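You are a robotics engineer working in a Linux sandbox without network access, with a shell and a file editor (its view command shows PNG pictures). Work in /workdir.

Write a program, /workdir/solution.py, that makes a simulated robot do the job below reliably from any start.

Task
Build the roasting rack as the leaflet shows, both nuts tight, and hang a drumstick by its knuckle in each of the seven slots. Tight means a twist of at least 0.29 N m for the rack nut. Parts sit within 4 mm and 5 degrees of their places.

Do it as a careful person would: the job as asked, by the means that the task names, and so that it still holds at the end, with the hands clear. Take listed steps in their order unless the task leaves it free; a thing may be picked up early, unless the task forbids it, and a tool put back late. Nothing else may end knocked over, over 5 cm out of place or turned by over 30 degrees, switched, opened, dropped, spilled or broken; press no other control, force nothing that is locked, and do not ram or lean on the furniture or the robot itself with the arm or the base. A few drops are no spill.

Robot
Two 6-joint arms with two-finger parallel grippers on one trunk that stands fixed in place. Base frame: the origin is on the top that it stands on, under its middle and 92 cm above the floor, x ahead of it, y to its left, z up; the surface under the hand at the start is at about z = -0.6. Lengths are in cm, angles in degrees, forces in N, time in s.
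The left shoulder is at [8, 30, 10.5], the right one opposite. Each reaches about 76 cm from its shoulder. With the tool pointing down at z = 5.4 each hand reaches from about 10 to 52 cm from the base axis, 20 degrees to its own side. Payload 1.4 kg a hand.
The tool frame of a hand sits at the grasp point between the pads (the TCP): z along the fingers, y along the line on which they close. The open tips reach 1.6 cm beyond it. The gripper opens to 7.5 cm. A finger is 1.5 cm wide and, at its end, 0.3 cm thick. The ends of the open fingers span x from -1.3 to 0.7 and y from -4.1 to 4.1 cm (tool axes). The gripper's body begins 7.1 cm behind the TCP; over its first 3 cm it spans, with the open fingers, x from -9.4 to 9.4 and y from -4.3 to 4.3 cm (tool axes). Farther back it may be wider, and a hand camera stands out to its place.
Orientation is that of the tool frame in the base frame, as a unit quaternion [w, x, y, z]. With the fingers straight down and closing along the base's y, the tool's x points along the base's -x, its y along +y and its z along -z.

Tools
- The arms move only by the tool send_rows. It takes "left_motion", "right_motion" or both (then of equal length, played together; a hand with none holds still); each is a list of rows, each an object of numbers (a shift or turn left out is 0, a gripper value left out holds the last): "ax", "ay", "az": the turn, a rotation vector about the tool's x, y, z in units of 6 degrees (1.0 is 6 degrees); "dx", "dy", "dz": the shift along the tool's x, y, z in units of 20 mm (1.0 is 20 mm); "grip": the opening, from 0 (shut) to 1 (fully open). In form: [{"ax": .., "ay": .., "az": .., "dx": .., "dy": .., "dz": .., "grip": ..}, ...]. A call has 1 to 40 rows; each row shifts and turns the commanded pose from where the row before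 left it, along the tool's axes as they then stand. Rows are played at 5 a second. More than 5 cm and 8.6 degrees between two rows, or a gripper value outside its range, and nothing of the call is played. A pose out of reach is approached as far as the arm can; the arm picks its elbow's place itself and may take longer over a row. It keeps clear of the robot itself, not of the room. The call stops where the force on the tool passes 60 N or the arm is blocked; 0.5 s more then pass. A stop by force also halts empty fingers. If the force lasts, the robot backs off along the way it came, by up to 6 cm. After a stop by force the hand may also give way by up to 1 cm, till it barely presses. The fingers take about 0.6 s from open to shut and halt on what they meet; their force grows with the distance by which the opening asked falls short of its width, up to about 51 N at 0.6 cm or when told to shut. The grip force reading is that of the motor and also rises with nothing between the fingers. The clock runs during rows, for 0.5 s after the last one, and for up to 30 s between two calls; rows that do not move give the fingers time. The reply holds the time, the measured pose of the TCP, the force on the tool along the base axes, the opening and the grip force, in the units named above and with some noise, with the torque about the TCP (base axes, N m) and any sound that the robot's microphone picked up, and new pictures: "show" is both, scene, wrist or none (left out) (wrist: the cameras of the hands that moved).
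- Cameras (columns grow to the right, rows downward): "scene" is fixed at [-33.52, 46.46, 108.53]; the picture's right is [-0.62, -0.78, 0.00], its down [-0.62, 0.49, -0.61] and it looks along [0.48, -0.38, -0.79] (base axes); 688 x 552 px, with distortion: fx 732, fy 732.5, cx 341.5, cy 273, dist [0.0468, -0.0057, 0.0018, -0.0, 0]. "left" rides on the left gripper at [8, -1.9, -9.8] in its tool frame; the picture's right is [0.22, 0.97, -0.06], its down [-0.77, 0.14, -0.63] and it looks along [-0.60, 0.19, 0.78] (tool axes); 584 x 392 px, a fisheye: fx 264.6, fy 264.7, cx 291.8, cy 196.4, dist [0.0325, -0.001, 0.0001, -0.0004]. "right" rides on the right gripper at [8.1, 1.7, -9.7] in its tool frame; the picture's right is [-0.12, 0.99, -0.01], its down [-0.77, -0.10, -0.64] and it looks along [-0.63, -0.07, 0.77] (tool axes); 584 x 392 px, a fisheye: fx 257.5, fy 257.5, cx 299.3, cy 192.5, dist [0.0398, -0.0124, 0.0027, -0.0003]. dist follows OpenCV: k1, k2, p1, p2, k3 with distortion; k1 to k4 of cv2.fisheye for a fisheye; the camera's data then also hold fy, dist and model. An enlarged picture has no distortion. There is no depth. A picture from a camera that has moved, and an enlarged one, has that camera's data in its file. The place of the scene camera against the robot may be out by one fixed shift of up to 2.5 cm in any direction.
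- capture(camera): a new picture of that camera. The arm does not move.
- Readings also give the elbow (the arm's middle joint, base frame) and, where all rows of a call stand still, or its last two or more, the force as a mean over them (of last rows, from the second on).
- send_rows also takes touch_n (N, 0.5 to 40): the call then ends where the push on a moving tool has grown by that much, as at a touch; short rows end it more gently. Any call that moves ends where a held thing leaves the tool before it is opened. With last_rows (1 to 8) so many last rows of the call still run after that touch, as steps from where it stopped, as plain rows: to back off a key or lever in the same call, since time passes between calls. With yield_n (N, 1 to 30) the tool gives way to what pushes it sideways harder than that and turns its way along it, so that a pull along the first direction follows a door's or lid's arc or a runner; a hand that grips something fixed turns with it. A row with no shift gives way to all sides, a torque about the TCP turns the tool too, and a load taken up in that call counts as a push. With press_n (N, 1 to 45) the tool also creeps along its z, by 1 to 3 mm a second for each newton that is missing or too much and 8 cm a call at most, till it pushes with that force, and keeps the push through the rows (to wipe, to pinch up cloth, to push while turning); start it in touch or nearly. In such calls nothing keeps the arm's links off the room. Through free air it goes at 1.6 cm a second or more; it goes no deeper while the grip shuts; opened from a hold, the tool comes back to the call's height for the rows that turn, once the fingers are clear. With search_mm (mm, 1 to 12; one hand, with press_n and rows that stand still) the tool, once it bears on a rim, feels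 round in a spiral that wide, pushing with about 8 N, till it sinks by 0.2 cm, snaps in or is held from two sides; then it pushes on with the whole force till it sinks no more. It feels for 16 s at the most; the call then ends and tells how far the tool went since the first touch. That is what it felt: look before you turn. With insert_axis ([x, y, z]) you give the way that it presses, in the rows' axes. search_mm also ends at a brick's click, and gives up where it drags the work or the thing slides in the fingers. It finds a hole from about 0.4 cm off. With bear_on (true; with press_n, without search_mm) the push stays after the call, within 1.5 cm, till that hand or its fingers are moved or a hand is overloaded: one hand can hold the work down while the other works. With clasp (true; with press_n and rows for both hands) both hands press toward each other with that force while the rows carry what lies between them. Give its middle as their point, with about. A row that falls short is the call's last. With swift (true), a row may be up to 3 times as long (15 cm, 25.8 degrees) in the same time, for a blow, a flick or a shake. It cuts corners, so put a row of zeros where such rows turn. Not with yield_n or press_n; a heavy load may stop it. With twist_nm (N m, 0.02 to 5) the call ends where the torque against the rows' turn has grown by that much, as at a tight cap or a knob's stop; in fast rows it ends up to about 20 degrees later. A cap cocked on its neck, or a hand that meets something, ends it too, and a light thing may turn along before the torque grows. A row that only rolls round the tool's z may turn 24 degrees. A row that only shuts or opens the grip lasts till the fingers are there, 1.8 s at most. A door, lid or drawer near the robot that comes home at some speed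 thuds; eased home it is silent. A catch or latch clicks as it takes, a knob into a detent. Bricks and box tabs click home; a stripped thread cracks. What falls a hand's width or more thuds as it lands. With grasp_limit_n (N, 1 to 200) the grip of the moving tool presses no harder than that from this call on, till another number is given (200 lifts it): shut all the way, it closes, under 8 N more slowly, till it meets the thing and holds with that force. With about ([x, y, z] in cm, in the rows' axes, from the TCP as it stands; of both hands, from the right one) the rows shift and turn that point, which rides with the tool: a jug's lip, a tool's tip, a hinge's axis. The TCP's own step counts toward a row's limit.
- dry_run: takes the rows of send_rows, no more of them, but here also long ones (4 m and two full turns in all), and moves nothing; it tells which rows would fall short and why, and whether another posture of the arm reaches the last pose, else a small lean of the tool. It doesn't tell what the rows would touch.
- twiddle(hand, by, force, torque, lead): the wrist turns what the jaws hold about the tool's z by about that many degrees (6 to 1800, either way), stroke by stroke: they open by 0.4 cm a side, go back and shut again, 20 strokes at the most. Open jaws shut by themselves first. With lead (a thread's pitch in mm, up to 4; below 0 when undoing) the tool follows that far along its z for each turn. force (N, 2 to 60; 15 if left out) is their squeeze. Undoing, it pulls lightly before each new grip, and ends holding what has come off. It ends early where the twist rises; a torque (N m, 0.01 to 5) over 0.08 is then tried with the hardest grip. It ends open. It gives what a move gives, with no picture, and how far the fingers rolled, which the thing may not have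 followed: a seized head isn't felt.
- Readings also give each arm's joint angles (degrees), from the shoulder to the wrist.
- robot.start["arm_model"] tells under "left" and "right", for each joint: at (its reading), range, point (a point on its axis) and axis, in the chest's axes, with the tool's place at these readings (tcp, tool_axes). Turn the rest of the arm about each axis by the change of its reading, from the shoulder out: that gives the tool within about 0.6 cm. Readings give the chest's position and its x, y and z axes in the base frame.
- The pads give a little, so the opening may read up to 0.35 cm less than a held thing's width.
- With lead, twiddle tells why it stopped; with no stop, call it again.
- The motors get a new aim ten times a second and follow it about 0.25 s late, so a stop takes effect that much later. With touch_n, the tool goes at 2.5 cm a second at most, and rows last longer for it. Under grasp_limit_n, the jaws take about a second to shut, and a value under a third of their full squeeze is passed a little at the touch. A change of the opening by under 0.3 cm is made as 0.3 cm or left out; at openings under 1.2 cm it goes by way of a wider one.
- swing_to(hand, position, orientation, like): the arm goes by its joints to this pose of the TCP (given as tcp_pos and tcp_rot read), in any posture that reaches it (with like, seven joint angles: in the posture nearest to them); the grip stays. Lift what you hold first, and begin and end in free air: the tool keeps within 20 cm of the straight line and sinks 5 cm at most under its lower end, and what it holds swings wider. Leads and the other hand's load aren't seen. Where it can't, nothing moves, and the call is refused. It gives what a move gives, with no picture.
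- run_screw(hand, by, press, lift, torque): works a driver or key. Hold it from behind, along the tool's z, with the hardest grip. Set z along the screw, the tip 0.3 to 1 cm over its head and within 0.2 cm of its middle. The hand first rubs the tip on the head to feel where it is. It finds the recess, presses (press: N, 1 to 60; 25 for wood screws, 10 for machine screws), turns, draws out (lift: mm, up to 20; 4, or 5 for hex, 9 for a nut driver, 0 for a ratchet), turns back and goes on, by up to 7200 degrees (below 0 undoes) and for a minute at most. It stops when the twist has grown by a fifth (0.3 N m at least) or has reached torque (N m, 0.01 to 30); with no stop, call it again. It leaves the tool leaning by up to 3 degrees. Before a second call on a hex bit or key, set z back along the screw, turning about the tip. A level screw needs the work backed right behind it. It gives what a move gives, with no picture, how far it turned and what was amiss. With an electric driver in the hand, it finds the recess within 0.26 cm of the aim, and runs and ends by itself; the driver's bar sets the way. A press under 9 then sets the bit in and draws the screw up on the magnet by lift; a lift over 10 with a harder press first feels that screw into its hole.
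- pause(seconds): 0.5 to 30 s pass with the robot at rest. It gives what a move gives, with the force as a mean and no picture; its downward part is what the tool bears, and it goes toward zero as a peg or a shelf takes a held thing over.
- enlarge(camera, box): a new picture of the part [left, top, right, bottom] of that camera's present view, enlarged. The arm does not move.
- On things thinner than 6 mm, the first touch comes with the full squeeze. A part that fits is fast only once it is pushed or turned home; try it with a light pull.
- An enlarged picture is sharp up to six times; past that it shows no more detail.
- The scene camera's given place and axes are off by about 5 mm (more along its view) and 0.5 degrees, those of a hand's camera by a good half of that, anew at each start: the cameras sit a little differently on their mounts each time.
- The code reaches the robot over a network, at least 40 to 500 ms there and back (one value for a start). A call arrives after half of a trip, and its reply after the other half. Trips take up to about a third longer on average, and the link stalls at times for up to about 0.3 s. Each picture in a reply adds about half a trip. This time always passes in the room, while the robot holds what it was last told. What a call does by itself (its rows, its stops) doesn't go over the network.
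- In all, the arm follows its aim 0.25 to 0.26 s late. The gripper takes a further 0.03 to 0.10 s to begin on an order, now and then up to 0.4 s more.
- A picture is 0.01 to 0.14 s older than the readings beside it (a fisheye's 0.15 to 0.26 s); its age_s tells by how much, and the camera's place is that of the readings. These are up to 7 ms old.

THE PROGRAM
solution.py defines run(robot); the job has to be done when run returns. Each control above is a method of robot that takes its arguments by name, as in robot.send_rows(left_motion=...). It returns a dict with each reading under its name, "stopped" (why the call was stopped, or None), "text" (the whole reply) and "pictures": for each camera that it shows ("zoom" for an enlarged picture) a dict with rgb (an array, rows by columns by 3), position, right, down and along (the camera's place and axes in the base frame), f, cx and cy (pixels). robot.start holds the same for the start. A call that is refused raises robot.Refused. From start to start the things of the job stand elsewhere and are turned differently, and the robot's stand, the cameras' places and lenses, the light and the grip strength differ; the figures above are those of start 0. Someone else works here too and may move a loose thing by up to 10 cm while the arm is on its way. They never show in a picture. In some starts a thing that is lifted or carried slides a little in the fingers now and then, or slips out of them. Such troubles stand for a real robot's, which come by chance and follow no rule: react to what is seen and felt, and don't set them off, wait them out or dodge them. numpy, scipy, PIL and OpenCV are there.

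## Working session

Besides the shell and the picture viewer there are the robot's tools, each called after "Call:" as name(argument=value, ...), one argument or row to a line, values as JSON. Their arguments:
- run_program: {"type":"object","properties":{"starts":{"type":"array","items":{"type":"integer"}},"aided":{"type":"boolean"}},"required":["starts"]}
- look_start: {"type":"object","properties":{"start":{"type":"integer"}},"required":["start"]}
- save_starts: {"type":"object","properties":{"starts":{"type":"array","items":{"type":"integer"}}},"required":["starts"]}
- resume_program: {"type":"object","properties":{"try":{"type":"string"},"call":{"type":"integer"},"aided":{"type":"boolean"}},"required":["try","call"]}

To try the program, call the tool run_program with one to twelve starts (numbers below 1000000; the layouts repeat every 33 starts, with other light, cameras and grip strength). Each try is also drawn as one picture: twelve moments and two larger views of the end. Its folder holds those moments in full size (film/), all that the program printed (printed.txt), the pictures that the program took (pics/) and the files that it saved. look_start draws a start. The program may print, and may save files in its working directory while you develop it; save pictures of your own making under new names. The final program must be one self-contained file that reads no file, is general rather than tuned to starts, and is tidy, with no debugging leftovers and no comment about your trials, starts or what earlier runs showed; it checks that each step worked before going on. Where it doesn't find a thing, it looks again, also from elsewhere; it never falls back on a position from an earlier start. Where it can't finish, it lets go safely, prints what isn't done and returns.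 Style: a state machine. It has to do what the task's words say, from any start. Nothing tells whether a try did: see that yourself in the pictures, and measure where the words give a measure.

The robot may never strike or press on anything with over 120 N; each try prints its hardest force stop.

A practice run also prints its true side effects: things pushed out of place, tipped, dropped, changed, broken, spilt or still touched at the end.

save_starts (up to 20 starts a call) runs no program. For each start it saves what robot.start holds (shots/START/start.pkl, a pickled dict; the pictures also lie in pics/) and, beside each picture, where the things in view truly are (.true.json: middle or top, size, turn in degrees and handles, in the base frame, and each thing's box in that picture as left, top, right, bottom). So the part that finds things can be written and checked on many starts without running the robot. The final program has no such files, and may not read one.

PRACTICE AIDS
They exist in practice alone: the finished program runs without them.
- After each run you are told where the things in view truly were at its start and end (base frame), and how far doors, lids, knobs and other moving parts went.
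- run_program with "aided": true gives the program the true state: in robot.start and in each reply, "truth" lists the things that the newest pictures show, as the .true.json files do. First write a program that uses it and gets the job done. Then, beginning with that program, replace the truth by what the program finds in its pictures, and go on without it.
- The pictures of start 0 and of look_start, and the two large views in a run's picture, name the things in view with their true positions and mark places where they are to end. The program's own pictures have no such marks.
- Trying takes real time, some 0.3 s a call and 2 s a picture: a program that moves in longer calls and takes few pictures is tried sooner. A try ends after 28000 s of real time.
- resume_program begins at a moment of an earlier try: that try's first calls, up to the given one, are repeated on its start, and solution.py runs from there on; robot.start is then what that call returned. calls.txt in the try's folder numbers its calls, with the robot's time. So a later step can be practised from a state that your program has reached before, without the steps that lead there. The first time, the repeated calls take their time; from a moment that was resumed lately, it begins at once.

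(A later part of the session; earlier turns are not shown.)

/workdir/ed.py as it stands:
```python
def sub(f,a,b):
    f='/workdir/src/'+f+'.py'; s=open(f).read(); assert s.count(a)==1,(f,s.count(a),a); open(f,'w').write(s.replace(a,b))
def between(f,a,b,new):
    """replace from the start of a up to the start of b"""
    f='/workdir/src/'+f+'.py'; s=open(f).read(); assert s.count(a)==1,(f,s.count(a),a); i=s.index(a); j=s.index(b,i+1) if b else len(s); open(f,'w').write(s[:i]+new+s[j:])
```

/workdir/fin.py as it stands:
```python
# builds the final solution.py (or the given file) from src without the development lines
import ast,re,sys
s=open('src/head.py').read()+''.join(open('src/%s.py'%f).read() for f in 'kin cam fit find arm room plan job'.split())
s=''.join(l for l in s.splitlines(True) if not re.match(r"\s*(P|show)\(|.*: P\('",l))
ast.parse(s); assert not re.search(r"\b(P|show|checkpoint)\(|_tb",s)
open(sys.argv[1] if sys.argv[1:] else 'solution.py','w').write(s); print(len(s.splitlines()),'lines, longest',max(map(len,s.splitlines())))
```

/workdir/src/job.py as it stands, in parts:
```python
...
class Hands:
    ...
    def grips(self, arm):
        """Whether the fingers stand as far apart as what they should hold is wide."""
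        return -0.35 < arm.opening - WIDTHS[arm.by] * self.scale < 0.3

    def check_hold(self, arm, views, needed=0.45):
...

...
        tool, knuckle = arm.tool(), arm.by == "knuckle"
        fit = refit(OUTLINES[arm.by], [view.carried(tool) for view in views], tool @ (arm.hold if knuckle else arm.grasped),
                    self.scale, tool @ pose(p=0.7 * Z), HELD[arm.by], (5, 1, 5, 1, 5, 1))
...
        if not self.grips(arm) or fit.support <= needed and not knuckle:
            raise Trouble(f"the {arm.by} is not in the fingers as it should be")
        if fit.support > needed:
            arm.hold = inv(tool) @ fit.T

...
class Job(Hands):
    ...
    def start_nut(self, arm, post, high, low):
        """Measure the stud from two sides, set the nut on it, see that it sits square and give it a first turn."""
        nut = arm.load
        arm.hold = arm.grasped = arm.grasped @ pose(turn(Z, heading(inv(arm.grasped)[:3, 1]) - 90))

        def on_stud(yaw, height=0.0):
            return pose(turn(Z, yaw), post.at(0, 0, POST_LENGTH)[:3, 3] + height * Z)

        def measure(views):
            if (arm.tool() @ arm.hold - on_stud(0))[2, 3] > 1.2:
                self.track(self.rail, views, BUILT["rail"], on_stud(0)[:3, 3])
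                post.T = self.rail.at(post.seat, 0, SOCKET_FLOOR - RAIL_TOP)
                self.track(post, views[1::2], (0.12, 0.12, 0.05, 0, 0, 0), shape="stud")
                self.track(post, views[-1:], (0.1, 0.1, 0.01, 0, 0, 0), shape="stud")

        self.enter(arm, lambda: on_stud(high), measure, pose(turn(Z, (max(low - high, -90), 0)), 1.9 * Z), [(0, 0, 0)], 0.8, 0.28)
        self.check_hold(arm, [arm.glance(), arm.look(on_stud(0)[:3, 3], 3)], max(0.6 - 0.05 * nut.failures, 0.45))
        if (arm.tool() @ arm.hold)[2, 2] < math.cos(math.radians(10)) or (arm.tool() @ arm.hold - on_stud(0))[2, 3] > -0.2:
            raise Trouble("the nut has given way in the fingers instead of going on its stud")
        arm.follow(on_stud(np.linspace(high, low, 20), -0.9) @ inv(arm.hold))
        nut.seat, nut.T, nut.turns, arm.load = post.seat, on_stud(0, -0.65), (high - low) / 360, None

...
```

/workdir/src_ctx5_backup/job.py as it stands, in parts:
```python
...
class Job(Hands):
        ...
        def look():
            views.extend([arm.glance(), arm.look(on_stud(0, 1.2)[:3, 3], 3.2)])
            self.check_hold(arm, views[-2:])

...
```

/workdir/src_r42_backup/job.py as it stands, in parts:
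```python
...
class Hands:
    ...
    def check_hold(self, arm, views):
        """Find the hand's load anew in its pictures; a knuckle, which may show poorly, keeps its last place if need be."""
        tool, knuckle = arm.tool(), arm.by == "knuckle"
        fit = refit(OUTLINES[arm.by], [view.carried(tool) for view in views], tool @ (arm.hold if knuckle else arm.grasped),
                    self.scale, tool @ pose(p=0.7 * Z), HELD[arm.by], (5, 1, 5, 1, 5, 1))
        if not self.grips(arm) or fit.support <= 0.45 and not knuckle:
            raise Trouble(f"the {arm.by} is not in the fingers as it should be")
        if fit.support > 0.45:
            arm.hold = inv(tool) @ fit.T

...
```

```bash
cd /workdir && cat src/head.py src/cam.py
```

```text
"""Build the drumstick rack as the leaflet shows, and hang seven drumsticks in it.

The hand cameras do all the seeing: pictures of the counter calibrate the arms, and outlines of the parts are fitted
to the edges in them. Job, at the end of the file, is the state machine:

    rise -> survey -> choose -> stand_post | lay_rail | fit_nut | straighten_rack | hang_drumstick
                                | check | reseat_drumstick | search | finish

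Each step leads back to choose, which takes the first that is still open; one that fails goes by way of recover.
Lengths are in cm, angles in degrees, and poses are 4 x 4 matrices in the base frame with the counter at z = 0.
"""


# ----------------------------------------------------------------- pictures
def zoom_box(lens, centre, half):
    """Box of the fisheye picture whose enlargement shows the square of that centre and half width (tangents)."""
    rows, cols = lens["rgb"].shape[:2]
    middle, focal = np.array([lens["cx"], lens["cy"]]), np.array([lens["f"], lens["fy"]])
    angles = np.linspace(0, 1.45, 200)
    radii = angles * (1 + sum(k * angles ** (2 * i + 2) for i, k in enumerate(lens["dist"])))

    def box(p):
        return np.r_[p[:2], np.minimum(p[:2] + p[2:], [cols, rows])]

    def misfit(p):
        b = box(p)
        d = (np.array([(u, v) for u in np.linspace(b[0], b[2], 3) for v in np.linspace(b[1], b[3], 3)]) - middle) / focal
        r = np.linalg.norm(d, axis=1) + 1e-9
        t = d * (np.tan(np.interp(r, radii, angles)) / r)[:, None]
        lo, hi = t.min(0), t.max(0)
        return np.r_[(lo + hi) / 2 - centre, (hi - lo).max() / 2 - half, 0.03 * ((hi - lo) / 2 - half)]

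    guess = middle + focal * unit(centre) * np.interp(math.atan(norm(centre)), angles, radii)
    guess = np.clip(guess, 30, [cols - 30, rows - 30])
    fit = optimize.least_squares(misfit, np.r_[guess - 25, 50, 50], max_nfev=30,
                                 bounds=([0, 0, 20, 20], [cols - 20, rows - 20, cols, rows]))
    return [int(round(v)) for v in box(fit.x)]


def camera_pose(picture):
    axes = np.c_[picture["right"], picture["down"], picture["along"]]
    return pose(Rotation.from_matrix(axes).as_matrix(), picture["position"])


def blur(image, sigma):
    return cv2.GaussianBlur(image, (0, 0), sigma)


def sample(image, uv):
    """Bilinear values of an image at pixel places of any shape."""
    flat = np.asarray(uv, np.float32).reshape(-1, 2)
    padded = np.zeros((math.ceil(len(flat) / 512 + 1e-6) * 512, 2), np.float32)
    padded[:len(flat)] = flat
    out = cv2.remap(image, padded.reshape(-1, 512, 2), None, cv2.INTER_LINEAR, borderMode=cv2.BORDER_REPLICATE)
    return out.reshape(len(padded), -1)[:len(flat)].reshape(np.shape(uv)[:-1] + image.shape[2:])


def grid(lo, hi, step, z):
    """Points of a level raster, indexed [y, x]."""
    x, y = np.meshgrid(np.arange(lo[0], hi[0], step), np.arange(lo[1], hi[1], step))
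    return np.stack([x, y, np.full_like(x, z)], -1)


FINGER_CORNERS = np.array([(0.8, 0, 1.8), (0.8, 0.35, 1.8), (-0.8, 0, 1.8), (-0.8, 0.35, 1.8), (-9, 0, -4.8), (-9, 3.5, -4.8),
                           (0.9, 0, -6.5), (0.9, 2.6, -6.0)])


class Pixels:
    """A picture's content, which all copies of its view share."""

    def __init__(self, rgb):
        self.rgb = np.array(rgb, np.uint8)

    def tones(self):
        return np.log(self.rgb.astype(np.float32) + 12)

    def colours(self):
        """Brightness, red against green, and yellow against blue."""
        return self.tones() @ np.array([[0.2, 1.2, 0.4], [0.25, -1.2, 0.4], [0.15, 0, -0.8]], np.float32)

    @functools.lru_cache(16)
    def slope_maps(self, level):
        image = blur(self.colours(), 1.2 * 2 ** level)[::2 ** level, ::2 ** level]
        return [np.int16(cv2.Sobel(image, cv2.CV_32F, *d, scale=1800)) for d in ((1, 0), (0, 1))]

    def slopes(self, uv, sigma):
        """The colours' slopes to the right and downward at pixel places, over about sigma pixels."""
        level = int(np.clip(round(math.log2(max(sigma, 1) / 1.2)), 0, 4))
        return np.concatenate([sample(s, uv / 2 ** level) for s in self.slope_maps(level)], -1) / np.float32(4000)


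class View:
    """An enlarged picture of a hand camera, with the arm's angles and the camera's pose."""

    def __init__(self, picture, hand, q, opening):
        self.pixels, self.hand, self.q, self.opening = Pixels(picture["rgb"]), hand, q, opening
        self.f, self.centre, self.shape = picture["f"], np.array([picture["cx"], picture["cy"]]), self.pixels.rgb.shape[:2]
        self.T = self.tool = self.play = self.covered = None
        self.doubt = 0.15

    @property
    def eye(self):
        return self.T[:3, 3]

    def project(self, points):
        c = (points - self.eye) @ self.T[:3, :3]
        return c[..., :2] / np.maximum(c[..., 2:], 1e-2) * self.f + self.centre

    def magnification(self, points):
        return self.f / np.maximum((points - self.eye) @ self.T[:3, 2], 1.0)

    def inside(self, uv, border=2):
        return ((uv > border) & (uv < np.array(self.shape[::-1]) - 1 - border)).all(-1)

    def hide(self, corners, below=99.0):
        """Rule out what lies, below some level, in the part of the picture that a thing with these corners covers."""
        if self.covered is None:
            self.covered = np.full(self.shape, -99, np.float32)
            for side in (-1, 1):
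                self.hide(apply(self.tool, (FINGER_CORNERS + Y * self.opening / 2) * (1, side, 1)))
        corners = corners[(corners - self.eye) @ self.T[:3, 2] > 1]
        if len(corners):
            hull = cv2.convexHull(self.project(corners).astype(np.int32))
            self.covered = np.maximum(self.covered, cv2.fillConvexPoly(self.covered.copy(), hull, float(below)))

    def without(self, covers, below=99.0):
        """A copy of the view in which these things are ruled out too."""
        view = copy.copy(self)
        for corners in covers:
            view.hide(corners, below)
        return view

    def carried(self, tool):
        """A copy of the view as if the hand had stood at another pose; it holds for what rides with the hand."""
        view = copy.copy(self)
        view.T, view.tool = tool @ inv(self.tool) @ self.T, tool
        return view

    def shows(self, points):
        """Whether points fall in the picture, clear of the hand's own fingers and of all else that hides them."""
        self.hide(np.zeros((0, 3)))
        uv = self.project(points)
        return self.inside(uv) & (sample(self.covered, np.round(uv)) < points[..., 2])

    def rays(self, uv):
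        t = (np.asarray(uv, float) - self.centre) / self.f
        return np.concatenate([t, np.ones_like(t[..., :1])], -1) @ self.T[:3, :3].T

    def on_level(self, uv, z):
        r = self.rays(uv)
        return self.eye + r * (z - self.eye[2]) / r[..., 2:]


# -------------------------------------------------------------- calibration
LINK_MASSES = ((1, 1.47, (0, 0, 13.2)), (2, 0.98, (12.2, 0, 5.4)), (3, 0.47, (0, 0, -5.8)),
               (4, 0.4, (0, 0, -3.6)), (5, 0.7, (0, 0, -7)))
# An arm's errors: six joint offsets, four sags under weight, two plays, the camera's turn and shift on its mount,
# and the shift of the arm's foot against the counter, whose top is the plane z = 0 of all that follows.
ERROR_MEAN = np.r_[np.zeros(6), 0.06, 0.06, 0.22, 0.38, 0.23, 0.08, np.zeros(8), 0.5]
ERROR_SPREAD = np.r_[1.5, 0.7, 1.0, 2, 2, 3, 0.02, 0.03, 0.1, 0.3, 0.08, 0.08, [0.3] * 3, 0.4, 0.3, 0.4, [0.3] * 3]
SHARED_SPREAD = np.r_[np.zeros(20), 0.4]
ERROR_DOUBT = np.kron(np.eye(2), np.diag(ERROR_SPREAD ** 2)) + np.kron(np.ones((2, 2)), np.diag(SHARED_SPREAD ** 2))
PLAY_SPREAD = np.array([0.25, 0.08, 0.1, 0.15, 0.3, 0.15])
N_ERRORS = len(ERROR_DOUBT)
OWN_ERRORS = {"left": slice(0, N_ERRORS // 2), "right": slice(N_ERRORS // 2, N_ERRORS)}


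def speckles(view):
    """The counter's dark specks in a view: pixel places, and the pattern around each as seen from above."""
    reach = min(2.1 * view.eye[2], 58.0)
    coarse = grid(view.eye - reach, view.eye + reach, 1.0, 0)
    coarse = coarse[view.inside(view.project(coarse)) & (np.linalg.norm(coarse - view.eye, axis=-1) < reach)]
    if len(coarse) < 30:
        return np.zeros((0, 2)), np.zeros((0, 81), np.float32)
    points = grid(coarse.min(0) - 1, coarse.max(0) + 1, 0.1, 0)
    uv = view.project(points)
    grey = sample(blur(view.pixels.tones().mean(-1), 0.6), uv)
    busy = cv2.morphologyEx(blur(grey, 2.5), cv2.MORPH_GRADIENT, np.ones((9, 9))) > 0.22
    plain = view.inside(uv) & (np.linalg.norm(points - view.eye, axis=-1) < reach) & ~busy
    plain = cv2.erode(plain.astype(np.uint8), np.ones((7, 7)), borderValue=0) > 0
    depth = blur(grey, 3.0) - blur(grey, 1.1)
    r, c = np.nonzero(plain & (depth == cv2.dilate(depth, np.ones((5, 5)))) & (depth > 0.014))
    best = np.argsort(-depth[r, c])[:1500]
    r, c = r[best], c[best]
    at = np.stack([c, r], -1).astype(float)
    for k, (before, after) in enumerate(((depth[r, c - 1], depth[r, c + 1]), (depth[r - 1, c], depth[r + 1, c]))):
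        at[:, k] += 0.5 * (before - after) / np.minimum(before + after - 2 * depth[r, c], -1e-9)
    pattern = np.tanh(sample(depth, at[:, None] + grid((-8, -8), (9, 9), 2, 0)[..., :2].reshape(-1, 2)) / 0.03)
    pattern[:, 40] = 0
    return view.project(points[0, 0] + np.c_[at, np.zeros(len(at))] * 0.1), unit(pattern).astype(np.float32)


def pair_up(places, patterns, other_places, other_patterns, within):
    """Indices of the specks that two sets share."""
    if min(len(places), len(other_places)) < 12:
        return [], []
    near = spatial.cKDTree(places).sparse_distance_matrix(spatial.cKDTree(other_places), within, output_type="ndarray")
    likeness = np.zeros((len(places), len(other_places)), np.float32)
    likeness[near["i"], near["j"]] = (patterns @ other_patterns.T)[near["i"], near["j"]]
    j = likeness.argmax(1)
    i = np.nonzero((likeness.max(1) > 0.68) & (likeness.argmax(0)[j] == np.arange(len(j))))[0]
    if len(i) < 12:
        return [], []
    H, good = cv2.findHomography(places[i, :2], other_places[j[i], :2], cv2.RANSAC, 0.1, maxIters=4000)
    if H is None or good.sum() < 12:
        return [], []
    i = i[good[:, 0] > 0]
    return i, j[i]


def landing(view, uv):
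    """Where pixels fall on the counter, and how that changes with the camera's turn and place."""
    points = view.on_level(uv, 0)
    v = points - view.eye
    slide = np.zeros((len(v), 2, 3))
    slide[:, 0, 0] = slide[:, 1, 1] = 1
    slide[:, :, 2] = -v[:, :2] / v[:, 2:]
    return points, np.concatenate([np.cross(v[:, None], slide), slide], -1)


def error_terms(hand, q):
    """How each of an arm's errors adds to its joint angles."""
    frames = chain(hand, q)
    weights = [(k, frames[k][..., :3, :] @ (*c, 1), 0.0981 * m) for k, m, c in LINK_MASSES]
    M = np.zeros(np.shape(q) + ERROR_MEAN.shape) + np.eye(6, len(ERROR_MEAN))
    for j in range(1, 5):
        lever = sum(w * (c - frames[j][..., :3, 3]) for k, c, w in weights if k >= j)
        M[..., j, 5 + j] = np.cross(lever, frames[j][..., :3, JOINT_AXES[j]])[..., 2]
    M[..., 3, 10], M[..., 4, 11] = np.tanh(M[..., 3, 8] / 0.1), np.tanh(M[..., 4, 9] / 0.1)
    return M


class Calibration:
    """Where the hands truly are: learnt, and checked at each picture, from the specks of the counter."""

    def __init__(self, start):
        self.mount = {h: inv(read_pose(start, h)) @ camera_pose(start["pictures"][h]) for h in SIDE}
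        self.errors, self.doubt = np.tile(ERROR_MEAN, 2), ERROR_DOUBT
        self.marks, self.patterns = np.zeros((0, 3)), np.zeros((0, 81), np.float32)

    def offset(self, hand, q):
        return error_terms(hand, q) @ self.errors[OWN_ERRORS[hand]]

    def stand(self, hand):
        return self.errors[OWN_ERRORS[hand]][18:]

    def camera(self, hand):
        """The camera's true pose in the tool frame."""
        e, mount = self.errors[OWN_ERRORS[hand]], self.mount[hand]
        return pose(turn(e[12:15]) @ mount[:3, :3], mount[:3, 3] + e[15:18])

    def view(self, picture, hand, opening):
        view = View(picture, hand, inverse(hand, camera_pose(picture) @ inv(self.mount[hand])), opening)
        self.place(view, np.zeros(6))
        return view

    def place(self, view, play):
        """Set a view's pose; gives how its turn and place change with the errors and the play."""
        hand, terms = view.hand, error_terms(view.hand, view.q)
        frames = [shifted(f, self.stand(hand)) for f in chain(hand, view.q + self.offset(hand, view.q) + play)]
        view.play, view.tool, view.T = play.copy(), frames[-1], frames[-1] @ self.camera(hand)
        axes = np.radians([f[:3, a] for f, a in zip(frames, JOINT_AXES)])
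        joints = np.c_[axes, np.cross(axes, [view.eye - f[:3, 3] for f in frames[:6]])].T
        own = joints @ terms
        own[:3, 12:15], own[3:, 15:18], own[3:, 18:] = np.radians(view.tool[:3, :3]), view.tool[:3, :3], np.eye(3)
        J = np.c_[np.zeros((6, N_ERRORS)), joints]
        J[:, OWN_ERRORS[hand]] = own
        return J

    def learn(self, views):
        """Fit both arms to overlapping views and map the specks; gives the views that are tied in."""
        plays = np.zeros((len(views), 6))
        for within, tolerances in ((7.0, (5, 2, 0.5, 0.2, 0.1, 0.05)), (0.6, (0.1, 0.05, 0.04))):
            found = [speckles(v) for v in views]
            places = [v.on_level(uv, 0) for v, (uv, _) in zip(views, found)]
            pairs = [(a, b, *pair_up(places[a], found[a][1], places[b], found[b][1], within))
                     for a in range(len(views)) for b in range(a)]
            pairs = [p for p in pairs if len(p[2])]
            for tolerance in tolerances:
                self.adjust(views, plays, found, pairs, tolerance)
        places = [v.on_level(uv, 0) for v, (uv, _) in zip(views, found)]
        sums, counts = [p.copy() for p in places], [np.ones(len(p)) for p in places]
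        for a, b, i, j in pairs:
            good = np.linalg.norm(places[a][i] - places[b][j], axis=1) < 0.08
            for one, k, other, m in ((a, i[good], b, j[good]), (b, j[good], a, i[good])):
                sums[one][k] += places[other][m]
                counts[one][k] += 1
        count = np.concatenate(counts)
        marks, patterns = np.concatenate(sums) / count[:, None], np.concatenate([f[1] for f in found])
        shared = np.nonzero(count > 1)[0]
        shared = shared[np.unique(np.round(marks[shared] / 0.15), axis=0, return_index=True)[1]]
        self.marks, self.patterns, self.doubt = marks[shared], patterns[shared], ERROR_DOUBT
        return [v for v, specks in zip(views, found) if self.locate(v, specks)]

    def adjust(self, views, plays, found, pairs, tolerance):
        """One Gauss-Newton step over both arms' errors and each view's play."""
        H = linalg.block_diag(np.linalg.inv(ERROR_DOUBT), np.diag(np.tile(PLAY_SPREAD, len(views)) ** -2.0))
        g = H @ np.r_[self.errors - np.tile(ERROR_MEAN, 2), plays.ravel()]
        chains, landings = np.zeros((len(views), 6, len(g))), []
        for k, view in enumerate(views):
            chains[k][:, np.r_[:N_ERRORS, N_ERRORS + 6 * k + np.arange(6)]] = self.place(view, plays[k])
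            landings.append(landing(view, found[k][0]))
        for a, b, i, j in pairs:
            e = (landings[a][0][i] - landings[b][0][j])[:, :2]
            w = 0.08 ** -2 / (1 + (e ** 2).sum(1) / tolerance ** 2) ** 2
            J, C = np.concatenate([landings[a][1][i], -landings[b][1][j]], -1), np.r_[chains[a], chains[b]]
            # A misfit counts relative to the cameras' height, or shrinking the whole scene would lessen it.
            J[:, :, [5, 11]] -= e[:, :, None] / (views[a].eye[2] + views[b].eye[2])
            weighted = (J * w[:, None, None]).reshape(-1, 12).T
            H += C.T @ (weighted @ J.reshape(-1, 12)) @ C
            g += C.T @ (weighted @ e.ravel())
        step = -np.linalg.solve(H, g)
        self.errors += step[:N_ERRORS]
        plays += step[N_ERRORS:].reshape(-1, 6)
        for view, play in zip(views, plays):
            self.place(view, play)

    def locate(self, view, specks=None):
        """Tie a view to the mapped specks and refine the arms' errors by it; tells whether that worked."""
        uv, patterns = specks or speckles(view)
        shown = view.inside(view.project(self.marks), -10)
        marks = self.marks[shown]
        i, j = pair_up(view.on_level(uv, 0), patterns, marks, self.patterns[shown], 1.5)
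        if len(i) < 20:
            return False
        before, x = self.errors, np.zeros(N_ERRORS + 6)
        prior = linalg.block_diag(np.linalg.inv(self.doubt), np.diag(PLAY_SPREAD ** -2.0))
        for tolerance in (2, 0.3, 0.1, 0.04, 0.04):
            chained = self.place(view, x[N_ERRORS:])
            points, J = landing(view, uv[i])
            e, J = (points - marks[j])[:, :2], J @ chained
            w = 0.05 ** -2 / (1 + (e ** 2).sum(1) / tolerance ** 2) ** 2
            H = prior + np.einsum("n,nai,naj->ij", w, J, J, optimize=True)
            x -= np.linalg.solve(H, prior @ x + np.einsum("n,nai,na->i", w, J, e))
            self.errors = before + x[:N_ERRORS]
        self.doubt = np.linalg.inv(H)[:N_ERRORS, :N_ERRORS]
        self.place(view, x[N_ERRORS:])
        view.doubt = 0.03
        return True
```

```bash
cd /workdir && cat > /tmp/e.py <<'E'
import sys; sys.path.insert(0,'/workdir')
from ed import *
sub('job','''        """Find the hand's load anew in its pictures; a knuckle, which may show poorly, keeps its last place if need be."""
''','''        """Find the hand's load anew in its pictures, or in the last two if it has slid in between.

        A knuckle, which may show poorly, keeps its last place if need be."""
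''')
sub('job','''        if not self.grips(arm) or fit.support <= needed and not knuckle:
''','''        if fit.support < 0.65 and len(views) > 2:
            return self.check_hold(arm, views[-2:], needed)
        if not self.grips(arm) or fit.support <= needed and not knuckle:
''')
sub('job','''arm.look(on_stud(0)[:3, 3], 3)], 0.6)''','''arm.look(on_stud(0)[:3, 3], 3)], max(0.6 - 0.05 * nut.failures, 0.45))''')
E
grep -c "or in the last two" src/job.py || python /tmp/e.py; sed -n 83,97p src/job.py; python fin.py; python -c "
import ast,sys
exec(open('solution.py').read()); print('ok', run)"; cp -r src src_r45_backup
```

```text
0
    def check_hold(self, arm, views, needed=0.45):
        """Find the hand's load anew in its pictures, or in the last two if it has slid in between.

        A knuckle, which may show poorly, keeps its last place if need be."""
        tool, knuckle = arm.tool(), arm.by == "knuckle"
        fit = refit(OUTLINES[arm.by], [view.carried(tool) for view in views], tool @ (arm.hold if knuckle else arm.grasped),
                    self.scale, tool @ pose(p=0.7 * Z), HELD[arm.by], (5, 1, 5, 1, 5, 1))
        if fit.support < 0.65 and len(views) > 2:
            return self.check_hold(arm, views[-2:], needed)
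        if not self.grips(arm) or fit.support <= needed and not knuckle:
            raise Trouble(f"the {arm.by} is not in the fingers as it should be")
        if fit.support > needed:
            arm.hold = inv(tool) @ fit.T

    def check_swing(self, arm, views):
2455 lines, longest 151
ok <function run at 0x7f91724aaf20>
```

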